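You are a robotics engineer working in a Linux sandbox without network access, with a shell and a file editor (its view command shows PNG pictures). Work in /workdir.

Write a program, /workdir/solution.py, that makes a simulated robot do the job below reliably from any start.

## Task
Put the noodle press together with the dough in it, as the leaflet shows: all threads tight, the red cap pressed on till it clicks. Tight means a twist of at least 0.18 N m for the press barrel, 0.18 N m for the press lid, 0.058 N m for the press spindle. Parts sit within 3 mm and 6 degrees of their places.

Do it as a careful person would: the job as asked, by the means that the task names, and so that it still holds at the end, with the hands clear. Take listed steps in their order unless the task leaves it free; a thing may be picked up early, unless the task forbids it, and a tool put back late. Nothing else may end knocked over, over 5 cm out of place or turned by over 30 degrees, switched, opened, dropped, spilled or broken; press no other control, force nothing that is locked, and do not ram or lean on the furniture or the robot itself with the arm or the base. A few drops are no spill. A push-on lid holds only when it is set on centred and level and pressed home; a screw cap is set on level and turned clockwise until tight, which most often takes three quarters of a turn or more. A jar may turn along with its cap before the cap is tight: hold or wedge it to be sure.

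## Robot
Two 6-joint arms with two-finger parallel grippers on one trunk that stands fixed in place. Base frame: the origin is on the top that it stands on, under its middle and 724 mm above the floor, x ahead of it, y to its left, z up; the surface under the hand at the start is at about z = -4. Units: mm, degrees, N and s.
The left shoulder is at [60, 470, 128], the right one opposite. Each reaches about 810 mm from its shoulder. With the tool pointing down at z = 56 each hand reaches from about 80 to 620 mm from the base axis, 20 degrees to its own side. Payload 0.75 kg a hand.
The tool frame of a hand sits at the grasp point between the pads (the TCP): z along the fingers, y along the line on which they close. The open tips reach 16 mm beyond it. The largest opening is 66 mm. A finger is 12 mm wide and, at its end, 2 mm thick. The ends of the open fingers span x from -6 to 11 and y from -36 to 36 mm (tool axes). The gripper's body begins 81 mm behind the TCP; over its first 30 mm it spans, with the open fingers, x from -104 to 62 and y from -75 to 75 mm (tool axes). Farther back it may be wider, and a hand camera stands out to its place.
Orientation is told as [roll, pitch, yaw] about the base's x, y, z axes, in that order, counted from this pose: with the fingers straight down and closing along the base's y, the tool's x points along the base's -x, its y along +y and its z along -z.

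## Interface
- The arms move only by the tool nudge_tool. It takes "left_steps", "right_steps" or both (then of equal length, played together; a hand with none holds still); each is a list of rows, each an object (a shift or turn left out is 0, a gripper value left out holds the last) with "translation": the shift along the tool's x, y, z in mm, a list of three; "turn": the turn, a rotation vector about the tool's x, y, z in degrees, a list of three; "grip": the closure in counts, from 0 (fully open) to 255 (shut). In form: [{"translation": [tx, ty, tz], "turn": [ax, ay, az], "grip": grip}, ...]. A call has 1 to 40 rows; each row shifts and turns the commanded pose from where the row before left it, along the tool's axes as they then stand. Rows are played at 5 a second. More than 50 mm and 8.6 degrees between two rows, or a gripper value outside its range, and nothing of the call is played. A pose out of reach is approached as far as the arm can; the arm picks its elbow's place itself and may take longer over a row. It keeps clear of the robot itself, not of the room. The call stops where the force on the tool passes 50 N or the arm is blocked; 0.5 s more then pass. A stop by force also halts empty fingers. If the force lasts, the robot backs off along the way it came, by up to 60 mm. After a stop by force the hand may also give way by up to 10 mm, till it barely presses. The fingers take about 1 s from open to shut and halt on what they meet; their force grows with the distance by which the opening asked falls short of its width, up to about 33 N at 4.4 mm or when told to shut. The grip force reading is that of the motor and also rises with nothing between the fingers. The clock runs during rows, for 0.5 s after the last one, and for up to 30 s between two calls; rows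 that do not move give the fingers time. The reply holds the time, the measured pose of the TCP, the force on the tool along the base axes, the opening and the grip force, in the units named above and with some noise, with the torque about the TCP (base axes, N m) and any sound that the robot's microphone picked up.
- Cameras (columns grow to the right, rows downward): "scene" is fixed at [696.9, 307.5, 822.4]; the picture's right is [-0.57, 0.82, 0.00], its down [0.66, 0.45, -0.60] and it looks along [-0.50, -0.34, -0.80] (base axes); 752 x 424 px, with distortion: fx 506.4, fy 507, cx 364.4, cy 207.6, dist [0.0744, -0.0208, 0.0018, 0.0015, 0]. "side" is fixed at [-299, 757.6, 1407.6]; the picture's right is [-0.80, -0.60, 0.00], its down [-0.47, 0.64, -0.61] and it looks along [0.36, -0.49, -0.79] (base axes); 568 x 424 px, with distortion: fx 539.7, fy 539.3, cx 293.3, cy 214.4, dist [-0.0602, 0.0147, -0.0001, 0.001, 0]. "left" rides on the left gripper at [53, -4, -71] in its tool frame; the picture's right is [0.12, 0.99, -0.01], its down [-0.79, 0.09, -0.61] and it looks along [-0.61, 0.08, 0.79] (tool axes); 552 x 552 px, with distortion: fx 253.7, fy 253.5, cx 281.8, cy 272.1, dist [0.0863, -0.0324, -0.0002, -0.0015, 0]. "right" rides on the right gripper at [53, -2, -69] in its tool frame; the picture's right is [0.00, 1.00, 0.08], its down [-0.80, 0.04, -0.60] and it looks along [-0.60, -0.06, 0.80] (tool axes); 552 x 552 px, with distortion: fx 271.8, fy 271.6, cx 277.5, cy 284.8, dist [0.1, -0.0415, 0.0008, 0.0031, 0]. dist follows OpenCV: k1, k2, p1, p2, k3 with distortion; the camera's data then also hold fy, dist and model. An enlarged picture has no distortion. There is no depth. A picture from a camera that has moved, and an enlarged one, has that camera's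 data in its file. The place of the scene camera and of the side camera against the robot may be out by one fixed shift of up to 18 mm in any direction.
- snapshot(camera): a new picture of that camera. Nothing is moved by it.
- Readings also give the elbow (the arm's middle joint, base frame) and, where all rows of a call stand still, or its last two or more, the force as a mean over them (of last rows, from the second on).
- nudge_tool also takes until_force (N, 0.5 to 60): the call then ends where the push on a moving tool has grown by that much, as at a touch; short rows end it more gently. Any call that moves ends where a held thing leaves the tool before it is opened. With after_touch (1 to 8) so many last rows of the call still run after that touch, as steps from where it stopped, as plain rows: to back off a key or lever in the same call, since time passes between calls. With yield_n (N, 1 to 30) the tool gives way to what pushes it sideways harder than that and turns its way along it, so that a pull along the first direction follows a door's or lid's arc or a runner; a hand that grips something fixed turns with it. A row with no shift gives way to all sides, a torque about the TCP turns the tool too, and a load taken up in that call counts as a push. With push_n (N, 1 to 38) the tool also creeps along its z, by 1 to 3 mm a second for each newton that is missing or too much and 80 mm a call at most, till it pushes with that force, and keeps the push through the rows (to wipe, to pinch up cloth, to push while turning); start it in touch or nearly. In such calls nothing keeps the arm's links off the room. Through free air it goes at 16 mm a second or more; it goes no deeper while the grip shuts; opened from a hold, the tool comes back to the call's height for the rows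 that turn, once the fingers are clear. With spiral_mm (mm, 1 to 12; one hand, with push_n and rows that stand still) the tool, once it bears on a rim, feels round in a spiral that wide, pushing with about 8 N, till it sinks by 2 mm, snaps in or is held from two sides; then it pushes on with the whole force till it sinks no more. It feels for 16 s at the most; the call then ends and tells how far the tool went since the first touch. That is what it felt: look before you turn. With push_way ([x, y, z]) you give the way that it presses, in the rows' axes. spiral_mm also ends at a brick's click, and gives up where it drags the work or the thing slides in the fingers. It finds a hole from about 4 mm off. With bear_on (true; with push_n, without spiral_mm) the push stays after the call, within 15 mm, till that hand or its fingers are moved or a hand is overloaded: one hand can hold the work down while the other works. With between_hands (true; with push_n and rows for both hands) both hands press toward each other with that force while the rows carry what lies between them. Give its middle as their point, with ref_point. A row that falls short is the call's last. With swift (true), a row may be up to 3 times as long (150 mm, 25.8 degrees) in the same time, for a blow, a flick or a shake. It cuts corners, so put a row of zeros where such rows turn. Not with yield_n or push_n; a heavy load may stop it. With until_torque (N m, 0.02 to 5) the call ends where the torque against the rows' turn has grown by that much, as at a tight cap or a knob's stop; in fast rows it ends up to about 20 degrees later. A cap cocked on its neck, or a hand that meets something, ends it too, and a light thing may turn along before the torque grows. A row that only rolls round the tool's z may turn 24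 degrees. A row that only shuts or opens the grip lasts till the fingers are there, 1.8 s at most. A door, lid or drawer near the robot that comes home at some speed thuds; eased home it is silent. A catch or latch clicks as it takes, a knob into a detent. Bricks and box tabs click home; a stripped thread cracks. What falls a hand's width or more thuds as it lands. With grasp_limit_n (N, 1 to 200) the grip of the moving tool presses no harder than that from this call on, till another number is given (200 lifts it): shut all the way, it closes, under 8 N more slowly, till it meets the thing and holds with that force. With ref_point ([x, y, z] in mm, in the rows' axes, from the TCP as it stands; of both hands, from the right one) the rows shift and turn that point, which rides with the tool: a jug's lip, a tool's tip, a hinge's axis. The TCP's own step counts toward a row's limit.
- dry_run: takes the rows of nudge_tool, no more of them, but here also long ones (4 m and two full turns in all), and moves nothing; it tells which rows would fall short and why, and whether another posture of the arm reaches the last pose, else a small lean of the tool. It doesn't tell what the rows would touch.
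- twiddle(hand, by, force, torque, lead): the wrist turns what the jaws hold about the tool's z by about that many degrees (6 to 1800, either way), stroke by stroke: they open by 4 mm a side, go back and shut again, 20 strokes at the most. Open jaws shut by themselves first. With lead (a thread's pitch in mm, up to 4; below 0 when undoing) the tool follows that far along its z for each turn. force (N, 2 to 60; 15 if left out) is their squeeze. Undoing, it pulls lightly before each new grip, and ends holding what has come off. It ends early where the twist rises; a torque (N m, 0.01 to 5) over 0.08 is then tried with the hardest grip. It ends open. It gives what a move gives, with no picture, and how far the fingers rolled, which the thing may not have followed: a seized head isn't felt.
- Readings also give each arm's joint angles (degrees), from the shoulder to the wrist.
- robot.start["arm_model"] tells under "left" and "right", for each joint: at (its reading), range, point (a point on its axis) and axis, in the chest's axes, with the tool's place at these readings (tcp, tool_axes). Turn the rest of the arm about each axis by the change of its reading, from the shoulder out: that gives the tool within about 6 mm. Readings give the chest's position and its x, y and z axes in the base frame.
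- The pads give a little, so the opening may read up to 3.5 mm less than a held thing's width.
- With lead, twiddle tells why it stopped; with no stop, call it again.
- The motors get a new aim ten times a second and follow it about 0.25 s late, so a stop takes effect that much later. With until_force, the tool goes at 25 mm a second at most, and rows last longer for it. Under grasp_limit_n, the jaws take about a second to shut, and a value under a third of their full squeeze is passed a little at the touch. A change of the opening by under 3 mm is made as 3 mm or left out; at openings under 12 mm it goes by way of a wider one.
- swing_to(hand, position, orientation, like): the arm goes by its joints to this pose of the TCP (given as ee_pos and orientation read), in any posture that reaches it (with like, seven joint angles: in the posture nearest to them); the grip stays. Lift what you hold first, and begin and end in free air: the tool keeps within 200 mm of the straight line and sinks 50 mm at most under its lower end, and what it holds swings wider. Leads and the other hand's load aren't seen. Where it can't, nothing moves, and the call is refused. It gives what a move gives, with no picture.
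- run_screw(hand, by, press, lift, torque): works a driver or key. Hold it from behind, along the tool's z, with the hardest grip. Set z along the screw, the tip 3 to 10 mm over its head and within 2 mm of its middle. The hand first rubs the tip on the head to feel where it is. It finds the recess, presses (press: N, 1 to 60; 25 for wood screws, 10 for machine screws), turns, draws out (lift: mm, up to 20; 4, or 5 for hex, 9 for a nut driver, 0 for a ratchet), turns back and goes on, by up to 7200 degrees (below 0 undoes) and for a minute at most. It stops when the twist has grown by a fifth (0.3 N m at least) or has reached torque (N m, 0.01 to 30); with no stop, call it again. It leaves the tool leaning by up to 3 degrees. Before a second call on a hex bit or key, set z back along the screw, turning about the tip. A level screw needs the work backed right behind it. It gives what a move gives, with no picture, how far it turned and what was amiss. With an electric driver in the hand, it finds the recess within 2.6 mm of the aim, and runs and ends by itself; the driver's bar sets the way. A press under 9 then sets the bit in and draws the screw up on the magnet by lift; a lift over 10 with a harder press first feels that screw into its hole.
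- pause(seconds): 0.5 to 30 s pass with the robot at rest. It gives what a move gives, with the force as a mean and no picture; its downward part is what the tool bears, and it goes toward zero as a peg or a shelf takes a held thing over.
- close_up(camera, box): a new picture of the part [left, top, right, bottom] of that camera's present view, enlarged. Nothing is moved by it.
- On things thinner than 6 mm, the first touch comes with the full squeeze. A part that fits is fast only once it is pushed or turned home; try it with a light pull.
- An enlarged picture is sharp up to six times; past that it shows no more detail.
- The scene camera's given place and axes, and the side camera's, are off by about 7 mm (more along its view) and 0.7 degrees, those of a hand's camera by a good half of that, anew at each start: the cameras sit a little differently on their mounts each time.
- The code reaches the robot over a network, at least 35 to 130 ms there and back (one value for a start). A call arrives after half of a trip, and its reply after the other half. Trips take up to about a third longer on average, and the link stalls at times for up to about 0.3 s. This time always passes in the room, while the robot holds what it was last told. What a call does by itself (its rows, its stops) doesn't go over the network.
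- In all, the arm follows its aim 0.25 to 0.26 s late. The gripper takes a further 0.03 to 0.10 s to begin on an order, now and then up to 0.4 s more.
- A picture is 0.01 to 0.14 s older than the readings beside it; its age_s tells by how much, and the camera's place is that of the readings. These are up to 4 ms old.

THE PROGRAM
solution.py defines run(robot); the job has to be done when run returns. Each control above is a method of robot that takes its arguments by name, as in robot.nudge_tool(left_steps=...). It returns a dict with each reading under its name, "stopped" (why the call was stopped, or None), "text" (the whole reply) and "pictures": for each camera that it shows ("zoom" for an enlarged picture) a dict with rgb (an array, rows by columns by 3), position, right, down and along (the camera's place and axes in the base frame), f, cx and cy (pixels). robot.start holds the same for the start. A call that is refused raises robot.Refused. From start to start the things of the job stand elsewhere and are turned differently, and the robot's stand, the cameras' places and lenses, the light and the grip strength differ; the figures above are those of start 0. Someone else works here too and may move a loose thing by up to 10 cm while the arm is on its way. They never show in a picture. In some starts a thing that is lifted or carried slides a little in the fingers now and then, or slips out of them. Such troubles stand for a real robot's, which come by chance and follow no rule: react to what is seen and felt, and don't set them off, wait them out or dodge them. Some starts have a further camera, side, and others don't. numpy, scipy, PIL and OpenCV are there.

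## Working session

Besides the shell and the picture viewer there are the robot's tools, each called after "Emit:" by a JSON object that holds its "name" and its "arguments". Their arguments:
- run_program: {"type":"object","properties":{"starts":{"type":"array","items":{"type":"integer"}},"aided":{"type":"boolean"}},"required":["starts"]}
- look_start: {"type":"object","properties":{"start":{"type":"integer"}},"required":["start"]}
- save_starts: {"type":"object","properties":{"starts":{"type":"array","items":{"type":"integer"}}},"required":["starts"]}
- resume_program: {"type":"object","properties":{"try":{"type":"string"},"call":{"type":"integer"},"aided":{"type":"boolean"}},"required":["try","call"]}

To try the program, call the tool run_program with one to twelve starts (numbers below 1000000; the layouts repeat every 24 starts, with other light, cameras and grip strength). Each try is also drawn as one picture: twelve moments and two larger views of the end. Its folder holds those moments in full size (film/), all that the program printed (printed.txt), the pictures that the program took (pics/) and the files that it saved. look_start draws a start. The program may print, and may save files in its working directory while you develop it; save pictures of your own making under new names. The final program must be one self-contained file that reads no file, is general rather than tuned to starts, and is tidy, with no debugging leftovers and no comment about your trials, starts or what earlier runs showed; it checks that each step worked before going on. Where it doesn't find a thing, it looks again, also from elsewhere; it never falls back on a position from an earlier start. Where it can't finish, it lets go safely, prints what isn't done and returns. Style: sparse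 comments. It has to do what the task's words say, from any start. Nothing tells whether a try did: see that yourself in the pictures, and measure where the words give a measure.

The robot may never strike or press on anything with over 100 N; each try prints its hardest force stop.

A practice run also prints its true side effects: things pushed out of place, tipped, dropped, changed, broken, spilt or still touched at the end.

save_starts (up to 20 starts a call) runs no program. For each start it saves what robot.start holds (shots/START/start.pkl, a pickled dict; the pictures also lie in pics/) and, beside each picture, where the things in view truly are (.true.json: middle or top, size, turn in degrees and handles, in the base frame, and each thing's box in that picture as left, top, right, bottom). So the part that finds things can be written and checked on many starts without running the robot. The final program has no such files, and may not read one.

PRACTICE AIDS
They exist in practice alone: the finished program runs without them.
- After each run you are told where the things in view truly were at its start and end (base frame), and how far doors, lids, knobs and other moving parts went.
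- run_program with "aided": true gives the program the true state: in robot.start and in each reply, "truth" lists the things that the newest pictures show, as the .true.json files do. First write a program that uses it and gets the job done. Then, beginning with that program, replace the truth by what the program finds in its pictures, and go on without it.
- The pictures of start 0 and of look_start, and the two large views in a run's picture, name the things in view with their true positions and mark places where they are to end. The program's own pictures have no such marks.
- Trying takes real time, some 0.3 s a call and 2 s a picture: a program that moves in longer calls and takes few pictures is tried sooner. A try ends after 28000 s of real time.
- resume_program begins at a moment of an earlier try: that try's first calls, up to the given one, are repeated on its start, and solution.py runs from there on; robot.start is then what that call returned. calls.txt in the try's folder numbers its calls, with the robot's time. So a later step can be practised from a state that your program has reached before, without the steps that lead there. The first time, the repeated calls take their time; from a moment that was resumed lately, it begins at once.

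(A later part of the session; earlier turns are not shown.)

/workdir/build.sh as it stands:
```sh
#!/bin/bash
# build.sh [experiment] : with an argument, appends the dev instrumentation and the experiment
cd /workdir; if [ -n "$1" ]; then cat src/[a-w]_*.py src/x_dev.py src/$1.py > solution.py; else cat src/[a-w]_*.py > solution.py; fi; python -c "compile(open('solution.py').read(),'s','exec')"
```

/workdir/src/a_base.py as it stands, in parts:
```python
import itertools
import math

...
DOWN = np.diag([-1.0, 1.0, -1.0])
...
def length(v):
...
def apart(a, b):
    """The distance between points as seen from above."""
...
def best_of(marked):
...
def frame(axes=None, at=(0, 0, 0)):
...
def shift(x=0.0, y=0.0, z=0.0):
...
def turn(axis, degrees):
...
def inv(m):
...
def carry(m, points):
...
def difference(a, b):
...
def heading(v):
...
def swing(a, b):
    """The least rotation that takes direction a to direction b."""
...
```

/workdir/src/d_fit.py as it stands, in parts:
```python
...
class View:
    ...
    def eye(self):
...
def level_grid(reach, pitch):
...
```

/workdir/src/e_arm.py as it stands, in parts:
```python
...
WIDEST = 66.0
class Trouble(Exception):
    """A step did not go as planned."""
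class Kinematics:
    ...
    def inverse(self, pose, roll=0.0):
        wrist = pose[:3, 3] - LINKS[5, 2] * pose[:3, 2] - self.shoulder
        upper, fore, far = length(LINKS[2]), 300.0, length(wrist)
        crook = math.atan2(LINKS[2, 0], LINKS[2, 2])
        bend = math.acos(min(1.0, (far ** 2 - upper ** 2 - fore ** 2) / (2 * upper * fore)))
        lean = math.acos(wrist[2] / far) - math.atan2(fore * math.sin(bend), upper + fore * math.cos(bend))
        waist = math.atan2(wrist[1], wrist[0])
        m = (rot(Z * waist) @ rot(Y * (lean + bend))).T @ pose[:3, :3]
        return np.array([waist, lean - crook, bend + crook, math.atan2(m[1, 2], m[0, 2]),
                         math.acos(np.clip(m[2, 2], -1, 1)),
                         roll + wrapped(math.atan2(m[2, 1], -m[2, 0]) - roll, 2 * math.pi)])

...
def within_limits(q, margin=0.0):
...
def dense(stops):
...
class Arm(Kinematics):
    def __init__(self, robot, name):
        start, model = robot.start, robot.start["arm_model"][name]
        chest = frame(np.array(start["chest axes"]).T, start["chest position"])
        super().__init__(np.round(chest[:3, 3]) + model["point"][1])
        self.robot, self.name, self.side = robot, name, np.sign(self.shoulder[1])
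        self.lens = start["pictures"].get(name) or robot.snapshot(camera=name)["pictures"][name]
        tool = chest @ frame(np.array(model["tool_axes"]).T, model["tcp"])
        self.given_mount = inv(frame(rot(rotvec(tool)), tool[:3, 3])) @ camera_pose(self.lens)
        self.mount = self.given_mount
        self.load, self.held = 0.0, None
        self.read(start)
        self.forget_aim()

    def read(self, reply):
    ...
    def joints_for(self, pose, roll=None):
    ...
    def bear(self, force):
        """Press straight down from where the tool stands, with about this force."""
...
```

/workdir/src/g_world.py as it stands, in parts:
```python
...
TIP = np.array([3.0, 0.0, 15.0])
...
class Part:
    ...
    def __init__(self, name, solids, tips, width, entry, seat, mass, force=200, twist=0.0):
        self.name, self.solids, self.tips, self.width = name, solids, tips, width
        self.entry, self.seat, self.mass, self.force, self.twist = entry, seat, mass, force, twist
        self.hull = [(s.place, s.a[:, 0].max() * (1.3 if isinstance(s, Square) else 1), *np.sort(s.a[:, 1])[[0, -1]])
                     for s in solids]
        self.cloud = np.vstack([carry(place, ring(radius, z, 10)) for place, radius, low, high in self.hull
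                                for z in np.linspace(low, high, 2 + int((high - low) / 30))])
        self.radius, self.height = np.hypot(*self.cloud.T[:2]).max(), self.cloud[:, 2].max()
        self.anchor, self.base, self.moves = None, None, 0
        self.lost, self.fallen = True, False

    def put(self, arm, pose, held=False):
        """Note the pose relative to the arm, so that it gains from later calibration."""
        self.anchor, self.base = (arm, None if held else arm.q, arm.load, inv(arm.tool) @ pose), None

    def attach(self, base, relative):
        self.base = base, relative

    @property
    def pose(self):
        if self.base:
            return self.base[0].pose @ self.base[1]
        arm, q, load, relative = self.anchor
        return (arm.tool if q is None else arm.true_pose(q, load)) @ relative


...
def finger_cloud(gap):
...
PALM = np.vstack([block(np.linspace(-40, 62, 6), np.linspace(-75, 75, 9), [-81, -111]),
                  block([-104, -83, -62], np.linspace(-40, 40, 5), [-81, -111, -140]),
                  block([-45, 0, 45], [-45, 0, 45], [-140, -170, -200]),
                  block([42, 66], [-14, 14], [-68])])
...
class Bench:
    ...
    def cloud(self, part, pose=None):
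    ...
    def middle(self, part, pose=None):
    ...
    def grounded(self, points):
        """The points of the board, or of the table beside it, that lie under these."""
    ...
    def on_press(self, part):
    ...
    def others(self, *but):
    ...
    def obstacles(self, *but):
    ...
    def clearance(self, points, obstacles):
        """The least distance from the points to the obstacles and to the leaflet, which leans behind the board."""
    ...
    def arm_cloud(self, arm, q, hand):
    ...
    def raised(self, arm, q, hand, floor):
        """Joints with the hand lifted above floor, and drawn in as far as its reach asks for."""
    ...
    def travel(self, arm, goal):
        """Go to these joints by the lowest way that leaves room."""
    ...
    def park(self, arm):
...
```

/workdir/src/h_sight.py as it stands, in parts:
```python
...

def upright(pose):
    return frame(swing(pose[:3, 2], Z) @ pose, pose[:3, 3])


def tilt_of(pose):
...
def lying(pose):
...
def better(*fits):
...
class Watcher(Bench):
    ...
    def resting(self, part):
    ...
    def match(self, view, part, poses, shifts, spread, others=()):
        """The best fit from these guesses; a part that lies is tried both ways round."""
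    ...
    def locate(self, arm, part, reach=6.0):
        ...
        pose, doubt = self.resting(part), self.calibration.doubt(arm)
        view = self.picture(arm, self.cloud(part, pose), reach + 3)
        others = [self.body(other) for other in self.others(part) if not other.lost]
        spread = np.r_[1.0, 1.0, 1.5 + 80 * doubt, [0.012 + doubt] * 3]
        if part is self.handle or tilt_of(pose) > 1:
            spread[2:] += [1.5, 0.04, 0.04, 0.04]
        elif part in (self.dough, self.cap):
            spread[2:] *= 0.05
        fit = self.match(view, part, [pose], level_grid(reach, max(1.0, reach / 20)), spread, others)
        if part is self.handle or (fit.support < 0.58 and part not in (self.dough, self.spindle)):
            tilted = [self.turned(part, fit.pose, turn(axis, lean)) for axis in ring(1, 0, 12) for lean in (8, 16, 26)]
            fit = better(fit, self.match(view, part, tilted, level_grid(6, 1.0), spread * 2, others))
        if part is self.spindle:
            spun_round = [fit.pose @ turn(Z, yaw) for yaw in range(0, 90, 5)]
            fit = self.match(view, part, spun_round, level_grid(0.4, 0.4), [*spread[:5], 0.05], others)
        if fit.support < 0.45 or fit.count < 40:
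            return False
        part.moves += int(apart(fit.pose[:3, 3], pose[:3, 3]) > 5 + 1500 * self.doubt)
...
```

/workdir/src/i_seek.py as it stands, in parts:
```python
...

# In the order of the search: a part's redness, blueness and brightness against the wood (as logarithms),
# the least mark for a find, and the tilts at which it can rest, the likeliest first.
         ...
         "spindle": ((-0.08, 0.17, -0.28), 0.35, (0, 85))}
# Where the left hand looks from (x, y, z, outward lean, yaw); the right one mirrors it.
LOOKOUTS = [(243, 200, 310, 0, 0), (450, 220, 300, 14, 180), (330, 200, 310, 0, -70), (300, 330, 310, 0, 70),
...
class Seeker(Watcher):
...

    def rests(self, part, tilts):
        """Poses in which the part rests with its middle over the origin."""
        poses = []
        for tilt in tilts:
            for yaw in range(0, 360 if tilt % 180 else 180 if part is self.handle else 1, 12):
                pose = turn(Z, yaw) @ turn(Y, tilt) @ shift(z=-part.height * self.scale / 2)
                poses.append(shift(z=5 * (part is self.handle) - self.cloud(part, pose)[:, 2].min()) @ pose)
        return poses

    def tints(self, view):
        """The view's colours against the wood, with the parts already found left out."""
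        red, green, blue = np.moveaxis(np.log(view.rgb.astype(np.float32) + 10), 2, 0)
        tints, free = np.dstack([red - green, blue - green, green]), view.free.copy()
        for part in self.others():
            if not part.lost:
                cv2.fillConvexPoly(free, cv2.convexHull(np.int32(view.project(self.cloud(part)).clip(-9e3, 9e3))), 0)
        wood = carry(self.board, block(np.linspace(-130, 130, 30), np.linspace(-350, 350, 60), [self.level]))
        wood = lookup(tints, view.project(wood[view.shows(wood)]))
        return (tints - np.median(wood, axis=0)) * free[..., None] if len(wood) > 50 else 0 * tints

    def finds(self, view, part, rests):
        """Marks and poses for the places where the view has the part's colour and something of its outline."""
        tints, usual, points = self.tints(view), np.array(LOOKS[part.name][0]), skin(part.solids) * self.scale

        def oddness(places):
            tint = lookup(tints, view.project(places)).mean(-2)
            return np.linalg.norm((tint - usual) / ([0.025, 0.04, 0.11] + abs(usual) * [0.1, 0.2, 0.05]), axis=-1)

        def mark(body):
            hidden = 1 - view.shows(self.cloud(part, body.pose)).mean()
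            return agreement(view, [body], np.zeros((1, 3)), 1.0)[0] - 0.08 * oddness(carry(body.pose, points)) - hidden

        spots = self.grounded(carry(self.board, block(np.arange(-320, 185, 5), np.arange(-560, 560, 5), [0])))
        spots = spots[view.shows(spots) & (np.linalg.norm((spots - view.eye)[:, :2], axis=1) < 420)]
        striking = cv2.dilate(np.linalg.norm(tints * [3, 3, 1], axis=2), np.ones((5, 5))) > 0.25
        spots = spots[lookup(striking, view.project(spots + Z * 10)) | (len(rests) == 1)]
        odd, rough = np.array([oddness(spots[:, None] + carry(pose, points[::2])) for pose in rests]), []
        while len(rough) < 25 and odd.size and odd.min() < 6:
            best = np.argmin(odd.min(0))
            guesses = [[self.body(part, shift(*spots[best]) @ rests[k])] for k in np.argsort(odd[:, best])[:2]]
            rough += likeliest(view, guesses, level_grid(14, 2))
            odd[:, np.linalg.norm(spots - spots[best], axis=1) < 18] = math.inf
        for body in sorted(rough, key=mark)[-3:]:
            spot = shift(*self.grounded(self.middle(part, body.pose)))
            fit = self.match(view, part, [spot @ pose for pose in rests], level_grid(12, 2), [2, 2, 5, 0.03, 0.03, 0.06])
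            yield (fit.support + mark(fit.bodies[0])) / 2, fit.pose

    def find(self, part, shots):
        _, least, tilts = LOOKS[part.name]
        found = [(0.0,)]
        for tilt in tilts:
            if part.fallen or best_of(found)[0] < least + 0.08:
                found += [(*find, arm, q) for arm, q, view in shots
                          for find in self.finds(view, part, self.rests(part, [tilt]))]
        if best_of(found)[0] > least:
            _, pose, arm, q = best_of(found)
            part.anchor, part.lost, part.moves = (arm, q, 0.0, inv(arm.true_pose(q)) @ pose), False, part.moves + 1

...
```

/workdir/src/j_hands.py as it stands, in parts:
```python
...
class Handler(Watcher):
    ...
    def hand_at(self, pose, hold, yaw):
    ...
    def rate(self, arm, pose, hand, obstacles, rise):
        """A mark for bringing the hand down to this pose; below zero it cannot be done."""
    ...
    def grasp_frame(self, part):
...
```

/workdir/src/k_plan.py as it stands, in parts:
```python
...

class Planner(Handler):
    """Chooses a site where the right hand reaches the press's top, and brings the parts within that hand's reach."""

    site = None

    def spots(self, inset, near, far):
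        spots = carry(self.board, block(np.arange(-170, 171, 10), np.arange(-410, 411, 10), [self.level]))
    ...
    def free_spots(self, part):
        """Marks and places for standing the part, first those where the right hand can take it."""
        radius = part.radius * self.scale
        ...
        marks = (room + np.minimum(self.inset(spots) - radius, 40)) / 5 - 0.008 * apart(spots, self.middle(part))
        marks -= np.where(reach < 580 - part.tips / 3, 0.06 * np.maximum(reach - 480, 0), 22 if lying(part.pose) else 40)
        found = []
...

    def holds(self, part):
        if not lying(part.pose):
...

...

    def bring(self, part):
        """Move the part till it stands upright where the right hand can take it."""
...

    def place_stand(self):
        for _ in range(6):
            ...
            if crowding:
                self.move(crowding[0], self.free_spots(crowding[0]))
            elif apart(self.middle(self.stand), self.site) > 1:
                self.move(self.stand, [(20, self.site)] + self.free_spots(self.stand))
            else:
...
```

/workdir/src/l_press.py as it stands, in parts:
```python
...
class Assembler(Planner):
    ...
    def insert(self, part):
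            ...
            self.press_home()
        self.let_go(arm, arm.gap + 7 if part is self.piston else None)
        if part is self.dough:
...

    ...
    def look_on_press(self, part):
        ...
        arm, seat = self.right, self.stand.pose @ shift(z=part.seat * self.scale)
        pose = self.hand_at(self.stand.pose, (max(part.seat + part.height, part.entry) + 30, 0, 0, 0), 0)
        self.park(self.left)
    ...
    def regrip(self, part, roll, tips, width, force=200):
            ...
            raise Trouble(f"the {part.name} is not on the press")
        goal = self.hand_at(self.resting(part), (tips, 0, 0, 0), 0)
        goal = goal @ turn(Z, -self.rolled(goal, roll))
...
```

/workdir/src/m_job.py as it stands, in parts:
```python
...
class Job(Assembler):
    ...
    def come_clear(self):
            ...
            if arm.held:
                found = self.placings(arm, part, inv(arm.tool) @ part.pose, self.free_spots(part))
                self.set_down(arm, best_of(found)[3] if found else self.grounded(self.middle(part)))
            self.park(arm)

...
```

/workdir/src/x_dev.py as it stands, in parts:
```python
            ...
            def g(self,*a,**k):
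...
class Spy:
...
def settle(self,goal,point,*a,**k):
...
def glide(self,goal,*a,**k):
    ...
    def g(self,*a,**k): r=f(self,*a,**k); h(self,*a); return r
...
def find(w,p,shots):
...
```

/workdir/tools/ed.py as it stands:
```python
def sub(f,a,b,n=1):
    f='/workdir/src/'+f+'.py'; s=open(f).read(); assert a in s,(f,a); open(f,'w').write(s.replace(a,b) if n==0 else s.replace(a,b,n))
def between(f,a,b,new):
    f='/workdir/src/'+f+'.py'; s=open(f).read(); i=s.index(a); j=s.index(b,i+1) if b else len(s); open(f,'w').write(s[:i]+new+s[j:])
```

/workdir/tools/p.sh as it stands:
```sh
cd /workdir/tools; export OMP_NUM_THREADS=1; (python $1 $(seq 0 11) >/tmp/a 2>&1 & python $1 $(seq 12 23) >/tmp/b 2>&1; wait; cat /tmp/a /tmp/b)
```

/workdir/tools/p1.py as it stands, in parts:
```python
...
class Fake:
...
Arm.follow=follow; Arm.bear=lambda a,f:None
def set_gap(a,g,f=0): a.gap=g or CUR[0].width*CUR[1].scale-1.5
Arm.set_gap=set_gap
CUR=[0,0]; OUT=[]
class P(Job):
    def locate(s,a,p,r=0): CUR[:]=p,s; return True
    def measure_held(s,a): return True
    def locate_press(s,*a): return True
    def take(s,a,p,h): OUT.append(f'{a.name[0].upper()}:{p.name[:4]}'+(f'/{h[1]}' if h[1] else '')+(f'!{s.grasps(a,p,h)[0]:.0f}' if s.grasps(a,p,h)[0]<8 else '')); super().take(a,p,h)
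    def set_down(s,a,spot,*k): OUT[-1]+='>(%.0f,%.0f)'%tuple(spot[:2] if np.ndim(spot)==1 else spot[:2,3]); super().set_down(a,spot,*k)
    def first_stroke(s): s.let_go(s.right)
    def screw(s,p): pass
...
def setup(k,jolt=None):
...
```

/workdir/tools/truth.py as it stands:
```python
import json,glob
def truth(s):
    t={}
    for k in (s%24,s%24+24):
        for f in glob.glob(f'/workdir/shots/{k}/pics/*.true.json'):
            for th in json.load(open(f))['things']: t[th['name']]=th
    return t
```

```bash
cd /workdir/tools; python - <<'E'
from ed import *
sub('e_arm','math.acos(min(1.0, (far ** 2 - upper ** 2 - fore ** 2) / (2 * upper * fore)))','math.acos(max(-1.0, min(1.0, (far ** 2 - upper ** 2 - fore ** 2) / (2 * upper * fore))))')
from p1 import *
np.set_printoptions(precision=0,suppress=True,linewidth=200)
print(Fake(0).start['arm_model']['left']['range'])
for k in (2,3,10,12,14,15,16,19,23):
    w=setup(k); p=w.barrel; a=w.left; g=w.grasp_frame(p); print(k,w.middle(p),'top heading',round(heading(g[:3,2])))
    for t in (60,-60,75,-75,90,-90):
        pose=w.hand_at(g,(50,t,10,3),0 if t>0 else 180); q=a.joints_for(pose,0); hand=np.vstack([PALM,finger_cloud(66)])
        print('   ',t,np.degrees(q),'room',round(w.clearance(w.arm_cloud(a,q,hand),w.obstacles(p))),round(w.rate(a,pose,hand,w.obstacles(p),47)))
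E
```

```text
[[-175.0, 175.0], [-104.0, 70.0], [0.0, 0.0], [2.0, 178.0], [-175.0, 175.0], [-105.0, 126.0], [-175.0, 175.0]]
2 [452. 265.  40.] top heading -63
    60 [ -35.   44.   64.   15.  102. -152.] room -3 -5
    -60 [-35.  45.  62.  15. 102.  28.] room -3 -5
    75 [ -32.   34.   78.    9.   84. -151.] room 13 8
    -75 [-32.  35.  76.   9.  85.  29.] room 16 12
    90 [ -28.   25.   91.    2.   67. -146.] room 29 14
    -90 [-29.  26.  89.   2.  67.  33.] room 36 17
3 [353. 349.  38.] top heading 49
    60 [ -6.  15. 114. -28.  73. 139.] room -2 -4
    -60 [ -5.  16. 114. -27.  73. -41.] room -1 -4
    75 [-12.   9. 119. -18.  63. 128.] room -2 -4
    -75 [-12.   9. 118. -18.  63. -51.] room -3 -5
    90 [-21.   4. 123.  -3.  54. 112.] room -1 -3
    -90 [-20.   4. 122.  -3.  54. -67.] room -1 -4
10 [424. 352.  34.] top heading 159
    60 [-17.   1. 136. -13.  10.  16.] room -1 -100
    -60 [ -17.    1.  137.  -15.    9. -162.] room -10 -100
    75 [-17.   6. 124.  -2.  32.   5.] room 21 18
    -75 [ -17.    5.  125.   -2.   32. -175.] room 5 -100
    90 [-18.  13. 111.  -0.  53.   3.] room 42 18
    -90 [ -18.   12.  113.   -0.   52. -177.] room 37 -100
12 [447. 264.  36.] top heading -73
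    60 [ -37.   41.   69.   19.   97. -146.] room -25 -22
    -60 [-37.  42.  68.  19.  97.  34.] room -27 -28
    75 [ -33.   32.   81.   12.   81. -144.] room -5 -7
    -75 [-34.  33.  80.  11.  81.  36.] room -10 -12
    90 [ -29.   24.   93.    2.   65. -137.] room 18 12
    -90 [-29.  25.  91.   2.  66.  43.] room 7 4
14 [390. 251.  32.] top heading 3
    60 [-26.  35.  81. -15.  93. 154.] room 20 14
    -60 [-26.  36.  80. -15.  93. -25.] room 0 -3
    75 [-29.  26.  93. -10.  77. 152.] room 45 14
    -75 [-28.  27.  91. -10.  77. -28.] room 1 -1
    90 [-33.  18. 104.  -2.  61. 145.] room 67 14
    -90 [-32.  19. 103.  -2.  61. -34.] room 30 17
15 [424. 321.  38.] top heading -38
    60 [ -26.   37.   77.    7.   98. -169.] room 14 -100
    -60 [-26.  38.  76.   7.  99.  11.] room -23 -26
    75 [ -24.   26.   91.    4.   80. -168.] room 30 -100
    -75 [-25.  28.  89.   4.  81.  12.] room -1 -4
    90 [ -23.   17.  104.    1.   62. -165.] room 49 14
    -90 [-23.  18. 102.   1.  62.  15.] room 15 11
16 [286. 374.  38.] top heading -173
    60 [-44. -20. 157.  53.  32. -94.] room 175 -100
    -60 [-45. -20. 158.  54.  32.  84.] room 174 -100
    75 [-32. -17. 149.  19.  36. -54.] room 168 -100
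    -75 [-33. -18. 149.  20.  36. 125.] room 174 -100
    90 [-24. -10. 140.   2.  48. -33.] room 133 17
    -90 [-25. -11. 141.   2.  48. 147.] room 166 14
19 [451. 301.  31.] top heading -76
    60 [ -34.   37.   78.   22.   91. -142.] room -7 -8
    -60 [-34.  38.  76.  21.  91.  37.] room -2 -5
    75 [ -30.   29.   87.   13.   76. -138.] room 8 4
    -75 [-30.  30.  86.  13.  77.  41.] room 14 10
    90 [ -24.   23.   97.    3.   63. -130.] room 26 15
    -90 [-25.  23.  96.   3.  63.  50.] room 30 17
23 [513. 216.  28.] top heading -70
    60 [ -36.   70.   14.   19.  120. -140.] room -37 -100
    -60 [-36.  72.  11.  19. 121.  41.] room -38 -100
    75 [ -33.   49.   52.    9.   92. -143.] room -16 -15
    -75 [-33.  50.  49.   9.  93.  36.] room -23 -24
    90 [ -29.   39.   69.   -0.   72. -139.] room 3 0
    -90 [-30.  40.  68.  -0.  73.  40.] room -4 -6
```

```bash
cd /workdir && cat > src/j_hands.py <<'E'


# ---------------------------------------------------------------- taking and setting down

# The fingers cross the part's axis at this height and tilt, and their tips end depth beyond it.
Hold = collections.namedtuple("Hold", "height width tilt depth aside", defaults=(0, 0, TIP[0]))
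EASIEST = 18.0


class Handler(Seeker):
    """Takes parts from the board and sets them down again."""

    def hand_at(self, pose, hold, yaw=0):
        return (pose @ shift(z=hold.height * self.scale) @ turn(Z, yaw + 180 * (hold.tilt < 0)) @ turn(Y, hold.tilt)
                @ frame(DOWN) @ shift(-hold.aside, 0, hold.depth - TIP[2]))

    def usual_hold(self, part):
        return Hold(part.tips, part.width, aside=0 if part.twist else TIP[0])

    def opening(self, hold):
        return min(WIDEST, hold.width * self.scale + 16)

    def ease(self, arm, part, hold, poses):
        """Marks for bringing the hand down to each of these poses; below zero it cannot be done."""
        fingers, obstacles, marks = finger_cloud(self.opening(hold)), self.obstacles(part), []
        for pose in poses:
            q, mark = arm.joints_for(pose, 0), -100.0
            above = (arm.joints_for(p, q[5]) for p in (shift(z=part.rise) @ pose, pose @ shift(z=-part.rise)))
            if within_limits(q, 4) and all(within_limits(joints, 2) for joints in above):
                floor = self.grounded(pose[:3, 3])[2]
                room = min(self.clearance(self.arm_cloud(arm, q, np.vstack([PALM, fingers])), obstacles) - 3,
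                           carry(pose, PALM)[:, 2].min() - self.level - 9, 20 * (carry(pose, fingers)[:, 2].min() - floor))
                strain = 0.1 * abs(q[5]) + 0.5 * max(0, 0.9 - q[2]) + max(0, 0.5 - q[4])
                mark = min(room, EASIEST) / (1 + strain)
            marks.append(mark)
        return np.array(marks)

    def grasps(self, arm, part, hold):
        """The best mark and yaw for taking the part with this hold."""
        pose = self.grasp_frame(part)
        yaws = (0, 180) if part is self.handle else (0,) if 30 < tilt_of(pose) < 170 else range(0, 360, 20)
        return best_of(zip(self.ease(arm, part, hold, [self.hand_at(pose, hold, yaw) for yaw in yaws]), yaws))

    def grasp_frame(self, part):
        """The part's pose, spun so that its x points up if it lies and ahead if it stands."""
        pose = self.resting(part)
        if part is self.handle:
            return pose
        return pose @ turn(Z, heading(pose[2 if 30 < tilt_of(pose) < 170 else 0, :2]))

    def take(self, arm, part, hold):
        self.park(self.arms[arm is self.left])
        arm.set_gap(self.opening(hold))
        for _ in range(3):
            mark, yaw = self.grasps(arm, part, hold)
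            if mark < 0:
                raise Trouble(f"there is no room to take the {part.name}")
            planned = self.hand_at(self.grasp_frame(part), hold, yaw)
            self.travel(arm, arm.joints_for(shift(z=part.rise) @ planned, 0))
            if not self.locate(arm, part, 12) and not (self.locate(arm, part, 45) and self.locate(arm, part)):
                raise Trouble(f"the {part.name} is not where it was")
            goal = self.hand_at(self.grasp_frame(part), hold, yaw)
            if apart(goal[:3, 3], planned[:3, 3]) < 10 and length(difference(goal, planned)[3:]) < 0.15:
                break
        else:
            raise Trouble(f"the {part.name} does not keep still")
        arm.glide(shift(z=12) @ goal)
        arm.settle(goal, TIP, 1.0, 1.2)
        arm.set_gap(0, part.force)
        if abs(arm.gap + 1.5 - hold.width * self.scale) > 4:
            raise Trouble(f"the fingers did not close on the {part.name}")
        held = inv(arm.tool) @ (self.grasp_frame(part) @ turn(Z, yaw) if abs(hold.tilt) > 35 else self.resting(part))
        held[1, 3] -= carry(held, Z * hold.height * self.scale)[1]
        arm.held, arm.load, self.hold = part, part.mass, hold
        part.moves, part.fallen = part.moves + 1, False
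        part.put(arm, arm.tool @ held, held=True)
        arm.glide(shift(z=40 if part is self.spindle or self.on_press(part) else 25) @ arm.tool, 8)
        self.check_held(arm)

    def check_held(self, arm):
        if not self.measure_held(arm):
            raise Trouble(f"the {arm.held.name} is not in the hand")

    def placing(self, arm, part, hold, spot, tilt):
        """The best mark and pose for leaving the part at this spot and tilt."""
        poses = [shift(*spot) @ turn(Z, yaw) @ self.rest(part, tilt) for yaw in range(0, 360, 20)]
        marks = self.ease(arm, part, hold, [self.hand_at(pose, hold) for pose in poses])
        if tilt > 70 and marks.max() > 0:
            later = [self.hand_at(pose, hold._replace(tilt=way * (tilt - 38))) for way in (-1, 1) for pose in poses]
            marks = np.minimum(marks, 3 * self.ease(arm, part, hold, later).reshape(2, -1).max(0))
        return best_of(zip(marks, poses))

    def set_down(self, arm, pose):
        part = arm.held
        self.travel(arm, arm.joints_for(shift(z=25) @ self.hand_at(pose, self.hold), 0))
        self.check_held(arm)
        goal = frame(swing(part.pose[:3, 2], pose[:3, 2]) @ part.pose, pose[:3, 3]) @ inv(part.pose) @ arm.tool
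        arm.glide(shift(z=8) @ goal, 8)
        arm.glide(shift(z=-3) @ goal, 3, free=False)
        if part.pose[2, 3] > pose[2, 3] + 6:
            raise Trouble(f"something is in the way of the {part.name}")
        self.let_go(arm, self.opening(self.hold))
        part.fallen = tilt_of(pose) > 10
        if not self.locate(arm, part, 30 if part.fallen else 10):
            part.fallen = True
            raise Trouble(f"the {part.name} did not stay where it was put")

    def let_go(self, arm, gap):
        part = arm.held
        part.put(arm, part.pose)
        arm.held, arm.load = None, 0.0
        arm.bear(0)
        arm.set_gap(gap)
        arm.glide(arm.tool @ shift(z=-part.rise), 8)
E
cd tools; python - <<'E'
from ed import *
sub('a_base','import itertools\n','import collections\nimport itertools\n')
sub('g_world','''        self.anchor, self.base, self.moves''','''        self.rise = self.height - tips + 25
        self.anchor, self.base, self.moves''')
between('i_seek','    def rests(','    def tints','')
sub('i_seek','self.rests(part, [tilt])','self.rests(part, tilt)')
between('i_seek','# In the order of the search','# Where the left','''# In the order of the search: the part's redness, blueness and brightness against the wood, as logarithms,
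# and the least mark for a find.
LOOKS = {"cap": (0.61, 0.03, -0.7, 0.35), "die": (0.03, -0.43, 0.0, 0.5), "stand": (-0.13, 0.25, -0.05, 0.4),
         "piston": (-0.15, 0.3, 0.35, 0.5), "lid": (-0.08, 0.08, -0.11, 0.46), "barrel": (-0.12, 0.25, 0.02, 0.45),
         "dough": (-0.09, 0.07, 0.22, 0.58), "handle": (-0.09, 0.2, -0.61, 0.42), "spindle": (-0.08, 0.17, -0.28, 0.35)}
''')
sub('i_seek','LOOKS[part.name][0]','LOOKS[part.name][:3]')
sub('i_seek','''        _, least, tilts = LOOKS[part.name]
        found = [(0.0,)]
        for tilt in tilts:''','''        least, found = LOOKS[part.name][3], [(0.0,)]
        for tilt in TILTS[part.name]:''')
sub('h_sight','def upright(pose):','''# The tilts at which each part can come to rest, the likeliest first.
TILTS = {"stand": (0,), "die": (0, 90), "barrel": (93, 0, 180), "dough": (0, 90), "piston": (0, 139, 180),
         "lid": (0, 143, 180), "spindle": (0, 85), "handle": (0,), "cap": (0, 90, 180)}


def upright(pose):''')
sub('h_sight','''    @property
    def doubt''','''    def rest(self, part, tilt):
        """The part's pose when it rests at this tilt with its middle over the origin."""
        pose = turn(Y, -tilt) @ shift(z=-part.height * self.scale / 2)
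        return shift(z=-self.cloud(part, pose)[:, 2].min()) @ pose

    def rests(self, part, tilt):
        period = 360 if tilt % 180 else 180 if part is self.handle else 1
        return [turn(Z, yaw) @ self.rest(part, tilt) for yaw in range(0, period, 12)]

    @property
    def doubt''')
sub('h_sight','''        fit = self.match(view, part, [pose], level_grid(reach, max(1.0, reach / 20)), spread, others)
''','''        shifts = level_grid(reach, max(1.0, reach / 20))
        fit = self.match(view, part, [pose], shifts, spread, others)
        for tilt in TILTS[part.name] * part.fallen:
            guesses = [shift(*self.grounded(self.middle(part))) @ rest for rest in self.rests(part, tilt)]
            fit = better(fit, self.match(view, part, guesses, shifts, [1, 1, 1.5, 0.02, 0.02, 0.1], others))
''')
between('k_plan','    def holds','    def place_stand','''    def handlings(self, part):
        """Worths, holds, and the tilts at which to leave the part; one handling turns it by a right angle at most."""
        tilt = tilt_of(part.pose)
        if tilt < 30:
            return [(0, self.usual_hold(part), 0)] + [(-0.3 * abs(lean), Hold(part.tips + 1, part.width, lean), 0)
                                                      for lean in (-35, -20, 20, 35)]
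        width, *heights = WAISTS.get(part.name, (0,))
        return [(-0.3 * end - 0.15 * abs(lean - 30 * (end < tilt)) - 0.2 * (height - heights[0]),
                 Hold(height, width, way * (tilt - lean), min(10, width / 5, height / 2)), end)
                for height in heights for lean in (-15, 0, 12, 22, 31, 39, 48) for way in (-1, 1)
                for end in (max(0, tilt - 87) if height < 40 or tilt > 100 else 0, tilt)]

    def best_place(self, arm, part, hold, tilt, spots, least=-1000.0):
        best = least, None
        for worth, spot in spots:
            if worth + EASIEST > best[0] and apart(spot, arm.shoulder) < 600 + 3 * abs(abs(hold.tilt) - tilt):
                ease, pose = self.placing(arm, part, hold, spot, tilt)
                if ease > 1:
                    best = best_of([best, (worth + ease, pose)])
        return best

    def plan(self, part, spots):
        """The best arm, hold and new pose for moving the part to one of the spots."""
        options, best = [], (-1000.0,)
        for arm, (worth, hold, tilt) in itertools.product(self.arms, self.handlings(part)):
            if carry(self.hand_at(self.rest(part, tilt), hold), PALM)[:, 2].min() > 10:
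                ease = self.grasps(arm, part, hold)[0]
                options += [(worth + ease - 30 / ease, arm, hold, tilt)] if ease > 0.5 else []
        for worth, arm, hold, tilt in sorted(options, key=lambda option: -option[0]):
            mark, pose = self.best_place(arm, part, hold, tilt, spots, best[0] - worth + 2)
            if pose is not None:
                best = worth + mark, arm, hold, pose
        return best[1:]

    def move(self, part, *favourites):
        """Move the part to a free spot or, if a neighbour hems it in, move that."""
        neighbours = sorted(self.others(*self.press, part), key=lambda p: apart(self.middle(p), self.middle(part)))
        for thing in [part] + [p for p in neighbours if apart(self.middle(p), self.middle(part)) < 130]:
            plan = self.plan(thing, list(favourites * (thing is part)) + self.free_spots(thing))
            if plan:
                arm, hold, pose = plan
                self.take(arm, thing, hold)
                return self.set_down(arm, pose)
        raise Trouble(f"there is no way to move the {part.name}")

    def bring(self, part):
        """Move the part till it stands upright where the right hand can take it."""
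        for _ in range(6):
            if tilt_of(part.pose) < 30 and self.grasps(self.right, part, self.usual_hold(part))[0] > 2:
                return
            self.move(part)
        raise Trouble(f"the {part.name} could not be brought within reach")

''')
sub('k_plan','self.move(crowding[0], self.free_spots(crowding[0]))','self.move(crowding[0])')
sub('k_plan','self.move(self.stand, [(20, self.site)] + self.free_spots(self.stand))','self.move(self.stand, (50, self.site))')
sub('k_plan','class Planner','''# The width of each part where it is taken when it lies, and the heights along its axis that will do.
WAISTS = {"die": (45.8, 5), "barrel": (54, 50, 60, 72), "dough": (39, 25), "piston": (45.8, 6), "lid": (62, 8),
          "spindle": (21.8, 61), "cap": (19.2, 6)}


class Planner''')
sub('m_job','''                found = self.placings(arm, part, inv(arm.tool) @ part.pose, self.free_spots(part))
                self.set_down(arm, best_of(found)[3] if found else self.grounded(self.middle(part)))
''','''                self.put_away(arm)
''')
sub('k_plan','''    def bring(''','''    def put_away(self, arm):
        spots = [(worth, spot) for worth, spot in self.free_spots(arm.held) if apart(spot, self.middle(arm.held)) > 70]
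        for tilt in (0, max(0, abs(self.hold.tilt) - 38)):
            pose = self.best_place(arm, arm.held, self.hold, tilt, spots)[1]
            if pose is not None:
                return self.set_down(arm, pose)
        raise Trouble(f"there is no room to set the {arm.held.name} down")

    def bring(''')
sub('l_press','arm.gap + 7 if part is self.piston else None','arm.gap + 7 if part is self.piston else self.opening(self.hold)')
sub('l_press','(max(part.seat + part.height, part.entry) + 30, 0, 0, 0), 0)','Hold(max(part.seat + part.height, part.entry) + 30, 0))')
sub('l_press','(tips, 0, 0, 0), 0)','Hold(tips, width, aside=0))')
s=open('p1.py').read()
s=s.replace("CUR[0].width*CUR[1].scale-1.5","CUR[0]-1.5").replace("CUR[:]=p,s; ","p.fallen=False; ").replace("def take(s,a,p,h): ","def take(s,a,p,h): CUR[0]=h.width*s.scale; ").replace("f'/{h[1]}' if h[1]","f'/{h.tilt:.0f}'+f'h{h.height}'*(p is s.barrel) if h.tilt")
s=s.replace("OUT[-1]+='>(%.0f,%.0f)'%tuple(spot[:2] if np.ndim(spot)==1 else spot[:2,3])","OUT[-1]+='>(%.0f,%.0f)'%tuple(spot[:2,3])+('t%.0f'%tilt_of(spot))*(tilt_of(spot)>1)").replace("s.let_go(s.right)","s.let_go(s.right,66)")
open('p1.py','w').write(s)
E
bash p.sh p1.py
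```

```text
0 R:die>(423,-357) R:stan>(283,-76) L:barr/-62h50>(446,-115) L:doug>(253,62) L:pist>(253,62) L:lid>(263,62) 3
1 R:doug>(283,-148) R:stan>(417,-186) L:die>(236,49) L:barr/-62h50>(383,-29) L:pist>(236,49) 2
2 R:stan>(267,-97) L:barr/-81h72>(267,43) L:doug/-20>(417,-57) L:pist>(287,53) L:cap>(247,73) L:cap!7>(247,73) L:cap!7>(247,73) L:cap!7>(247,73) L:cap!7>(247,73) L:cap!7>(247,73) !!! the cap could not be brought within reach 4
3 R:stan>(238,-102) L:die>(216,47) L:barr/-54h72!4>(377,-20) L:doug>(256,48) L:pist>(276,48) 3
4 R:cap>(340,-343) R:stan>(253,-88) L:die>(241,63) L:barr/-62h50>(406,-46) L:doug>(231,63) L:pist>(241,63) R:cap!5 3
5 R:die>(378,-339) R:stan/-20>(277,-85) L:barr/-62h50>(409,-40) L:doug>(262,55) L:pist>(263,65) R:cap/-20>(455,-151) R:cap!6 3
6 R:stan>(378,-157) L:barr/-71h60>(262,-43) L:doug>(272,-42) L:pist>(252,-33) R:lid!5 L:cap>(241,-24) R:cap!7 3
7 R:cap>(443,-341) R:stan>(248,-84) L:die>(246,66) L:barr/-63h50!8>(388,-62) L:doug>(367,8) L:pist>(226,65) R:cap!5 3
8 R:stan>(373,-137) L:die>(205,15) L:barr/-71h60>(275,-2) L:doug>(255,-3) L:pist>(205,15) 3
9 R:stan>(327,-125) L:die>(238,-1) L:barr/-71h60>(247,10) L:doug>(238,-1) L:pist>(238,-1) 3
10 R:cap>(394,-130) L:stan>(207,-76) L:barr/93h50>(388,-36)t93 R:barr/-62h50>(370,-38) L:doug>(333,5) L:pist>(333,5) 3
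11 L:stan>(229,-47) L:die>(368,17) L:barr/-62h50>(393,-26) L:doug>(367,7) L:pist>(367,7) L:cap/20>(418,-70) R:cap!7 3
12 R:cap>(354,-386) R:stan>(242,-50) L:die>(370,15) L:barr/93h50>(382,-44)t93 L:barr/62h72>(237,-190) L:pist>(370,5) R:cap!4 3
13 R:stan/-20>(279,-106) L:die>(294,45) L:barr/-71h72>(428,-61) L:doug>(294,45) L:pist>(294,45) 3
14 R:lid>(234,-46) R:stan/-20>(352,-119) L:barr/-93h50>(194,69)t93 L:barr/-62h50>(235,54) L:doug>(225,54) L:pist>(236,64) 4
15 R:lid>(219,-48) R:stan>(368,-131) L:barr/-93h50>(344,48)t93 L:barr/-62h50>(311,20) L:doug>(300,10) L:pist>(291,30) 3
16 R:die>(416,-147) R:cap>(374,-352) R:stan/-20>(261,-101) L:barr/93h50>(277,-4)t93 L:barr/-62h50>(269,41) R:cap!7 3
17 R:stan/-20>(390,-157) L:die>(268,-19) L:barr/-68h60>(288,-19) L:doug>(278,-29) L:lid>(288,-19) 3
18 R:cap>(385,-325) R:stan>(266,-88) L:die>(229,48) L:barr/-62h50>(227,58) L:doug>(227,58) L:pist>(227,58) R:cap!5 3
19 R:doug>(273,-109) R:stan>(396,-173) L:die>(248,-10) L:barr/-81h72>(258,-10) L:pist>(269,-39) 3
20 R:stan>(195,-101) L:barr/-71h72>(367,-119) L:doug>(319,-3) L:pist>(319,-3) L:cap>(152,86) R:cap!5 3
21 R:cap>(312,-343) R:stan>(225,-71) L:die>(365,3) L:barr/-71h72>(389,-50) L:doug>(365,3) L:pist>(365,3) R:cap!6 3
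22 R:stan/-20>(273,-123) L:die>(347,17) L:barr/-62h50>(415,-46) L:doug>(358,8) 2
23 R:stan>(422,-193) L:die>(265,-40) L:barr/105h50>(317,-25)t90 L:barr/-59h50>(275,-40) L:doug>(275,-40) L:pist>(265,-40) 3
```

```bash
cd /workdir/tools; python - <<'E'
from ed import *
sub('k_plan','''                if ease > 1:
                    best = best_of([best, (worth + ease, pose)])
''','''                if ease > 1:
                    later = self.placing(self.right, part, self.usual_hold(part), spot, 0)[0] if tilt < 30 else 20
                    worth -= 30 / max(later - 1, 1) + 0.05 * max(apart(spot, arm.shoulder) - 560, 0)
                    best = best_of([best, (worth + ease, pose)])
''')
sub('k_plan','''marks -= np.where(reach < 580 - part.tips / 3, 0.06 * np.maximum(reach - 480, 0), 22 if lying(part.pose) else 40)''','''marks -= np.clip(0.06 * (reach - 480), 0, 8 if tilt_of(part.pose) > 30 else 30)''')
sub('k_plan','if worth + EASIEST > best[0]','if worth + EASIEST - 3 > best[0]')
E
bash p.sh p1.py | cut -c1-200; cd ..; ./build.sh xx
```

```text
0 R:die>(423,-357) R:stan>(283,-76) L:barr/-62h50>(444,-85) L:doug>(253,72) L:pist>(253,72) L:lid>(304,55) 6
1 R:doug>(283,-148) R:stan>(417,-186) L:die>(236,49) L:barr/-62h50>(245,60) L:pist>(236,49) 3
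2 R:stan>(267,-97) L:barr/-81h72>(267,33) L:doug/-20>(387,-7) L:pist>(257,53) L:cap>(217,63) R:cap!8 7
3 R:stan>(238,-102) L:die>(216,47) L:barr/-54h72!4>(226,57) L:doug>(216,47) L:pist>(216,47) 3
4 R:cap>(340,-343) R:stan>(253,-88) L:die>(241,63) L:barr/-62h50>(406,-46) L:doug>(231,63) L:pist>(241,63) R:cap!5 7
5 R:die>(378,-339) R:stan/-20>(277,-85) L:barr/-62h50>(399,-29) L:doug>(263,65) L:pist>(263,65) R:cap/-20>(368,-338) R:cap!6 8
6 R:stan>(378,-157) L:barr/-71h60>(262,-43) L:doug>(272,-42) L:pist>(252,-33) R:lid!5 L:cap>(241,-24) R:cap!7 5
7 R:cap>(443,-341) R:stan>(248,-84) L:die>(246,66) L:barr/-63h50!8>(388,-62) L:doug>(377,8) L:pist>(226,65) R:cap!5 9
8 R:stan>(373,-137) L:die>(205,15) L:barr/-71h60>(275,-2) L:doug>(277,-22) L:pist>(205,15) 5
9 R:stan>(327,-125) L:die>(238,-1) L:barr/-71h60>(247,10) L:doug>(238,-1) L:pist>(238,-1) 5
10 R:cap>(394,-130) L:stan>(207,-76) L:barr/93h50>(388,-36)t93 R:barr/-62h50>(370,-38) L:doug>(352,-16) L:pist>(352,-16) 3
11 L:stan>(229,-47) L:die>(368,17) L:barr/-62h50>(411,-39) L:doug>(368,17) L:pist>(368,17) L:cap>(387,5) R:cap!6 !!! the right arm has no free way 6
12 R:cap>(354,-386) R:stan>(242,-50) L:die>(380,15) L:barr/93h50>(413,218)t93 L:barr/-62h50>(381,-25) L:pist>(380,15) R:cap!4 9
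13 R:stan/-20>(279,-106) L:die>(294,45) L:barr/-71h72>(284,35) L:doug>(294,45) L:pist>(294,45) 6
14 R:lid>(234,-46) R:stan/-20>(352,-119) L:barr/-93h50>(243,107)t93 L:barr/-62h50>(236,64) L:doug>(225,54) L:pist>(236,64) 4
15 R:lid>(219,-48) R:stan>(368,-131) L:barr/-93h50>(200,76)t93 L:barr/-62h50>(311,20) L:doug>(300,10) L:pist>(310,10) 3
16 R:die>(416,-147) R:cap>(374,-352) R:stan/-20>(261,-101) L:barr/93h50>(295,17)t93 L:barr/-62h50>(269,41) R:cap!7 4
17 R:stan/-20>(390,-157) L:die>(268,-19) L:barr/-68h60>(288,-19) L:doug>(278,-29) L:lid>(237,0) 4
18 R:cap>(385,-325) R:stan>(266,-88) L:die>(229,48) L:barr/-62h50>(240,40) L:doug>(227,58) L:pist>(227,58) R:cap!5 6
19 R:doug>(273,-109) R:stan>(396,-173) L:die>(248,-10) L:barr/-81h72>(258,-10) L:pist>(269,-39) 6
20 R:stan>(195,-101) L:barr/-71h72>(319,-3) L:doug>(165,47) L:pist>(175,48) L:cap>(152,86) R:cap!5 6
21 R:cap>(312,-343) R:stan>(225,-71) L:die>(365,3) L:barr/-71h72>(382,-19) L:doug>(365,3) L:pist>(365,3) R:cap!6 7
22 R:stan/-20>(273,-123) L:die>(347,17) L:barr/-62h50>(403,-27) L:doug>(358,8) 3
23 R:stan>(422,-193) L:die>(265,-40) L:barr/105h50>(317,-25)t90 L:barr/-59h50>(275,-40) L:doug>(275,-40) L:pist>(265,-40) 3
```

```bash
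cd /workdir/tools; python - <<'E'
from ed import *
between('g_world','        floors = (0, 70','            ways.append','''        for aside, floor in itertools.product((0, -0.4, 0.4), (0, 70, 115, 150, 190, 230, 280)[2 * far:]):
            legs = [(0, 70), (aside, 70), (aside, floor)] if aside else [(0, floor)]
            out, back = ([self.raised(arm, q + np.eye(6)[0] * waist, hand, self.level + height) for waist, height in legs]
                         for q in (arm.q, goal))
            path = dense([arm.q, *out, *back[::-1], goal])
''')
E
python p1.py 11; cd ..; ./build.sh xx
```

```text
11 L:stan>(229,-47) L:die>(368,17) L:barr/-62h50>(411,-39) L:doug>(368,17) L:pist>(368,17) L:cap>(387,5) R:cap!6 !!! the right arm has no free way 6
```

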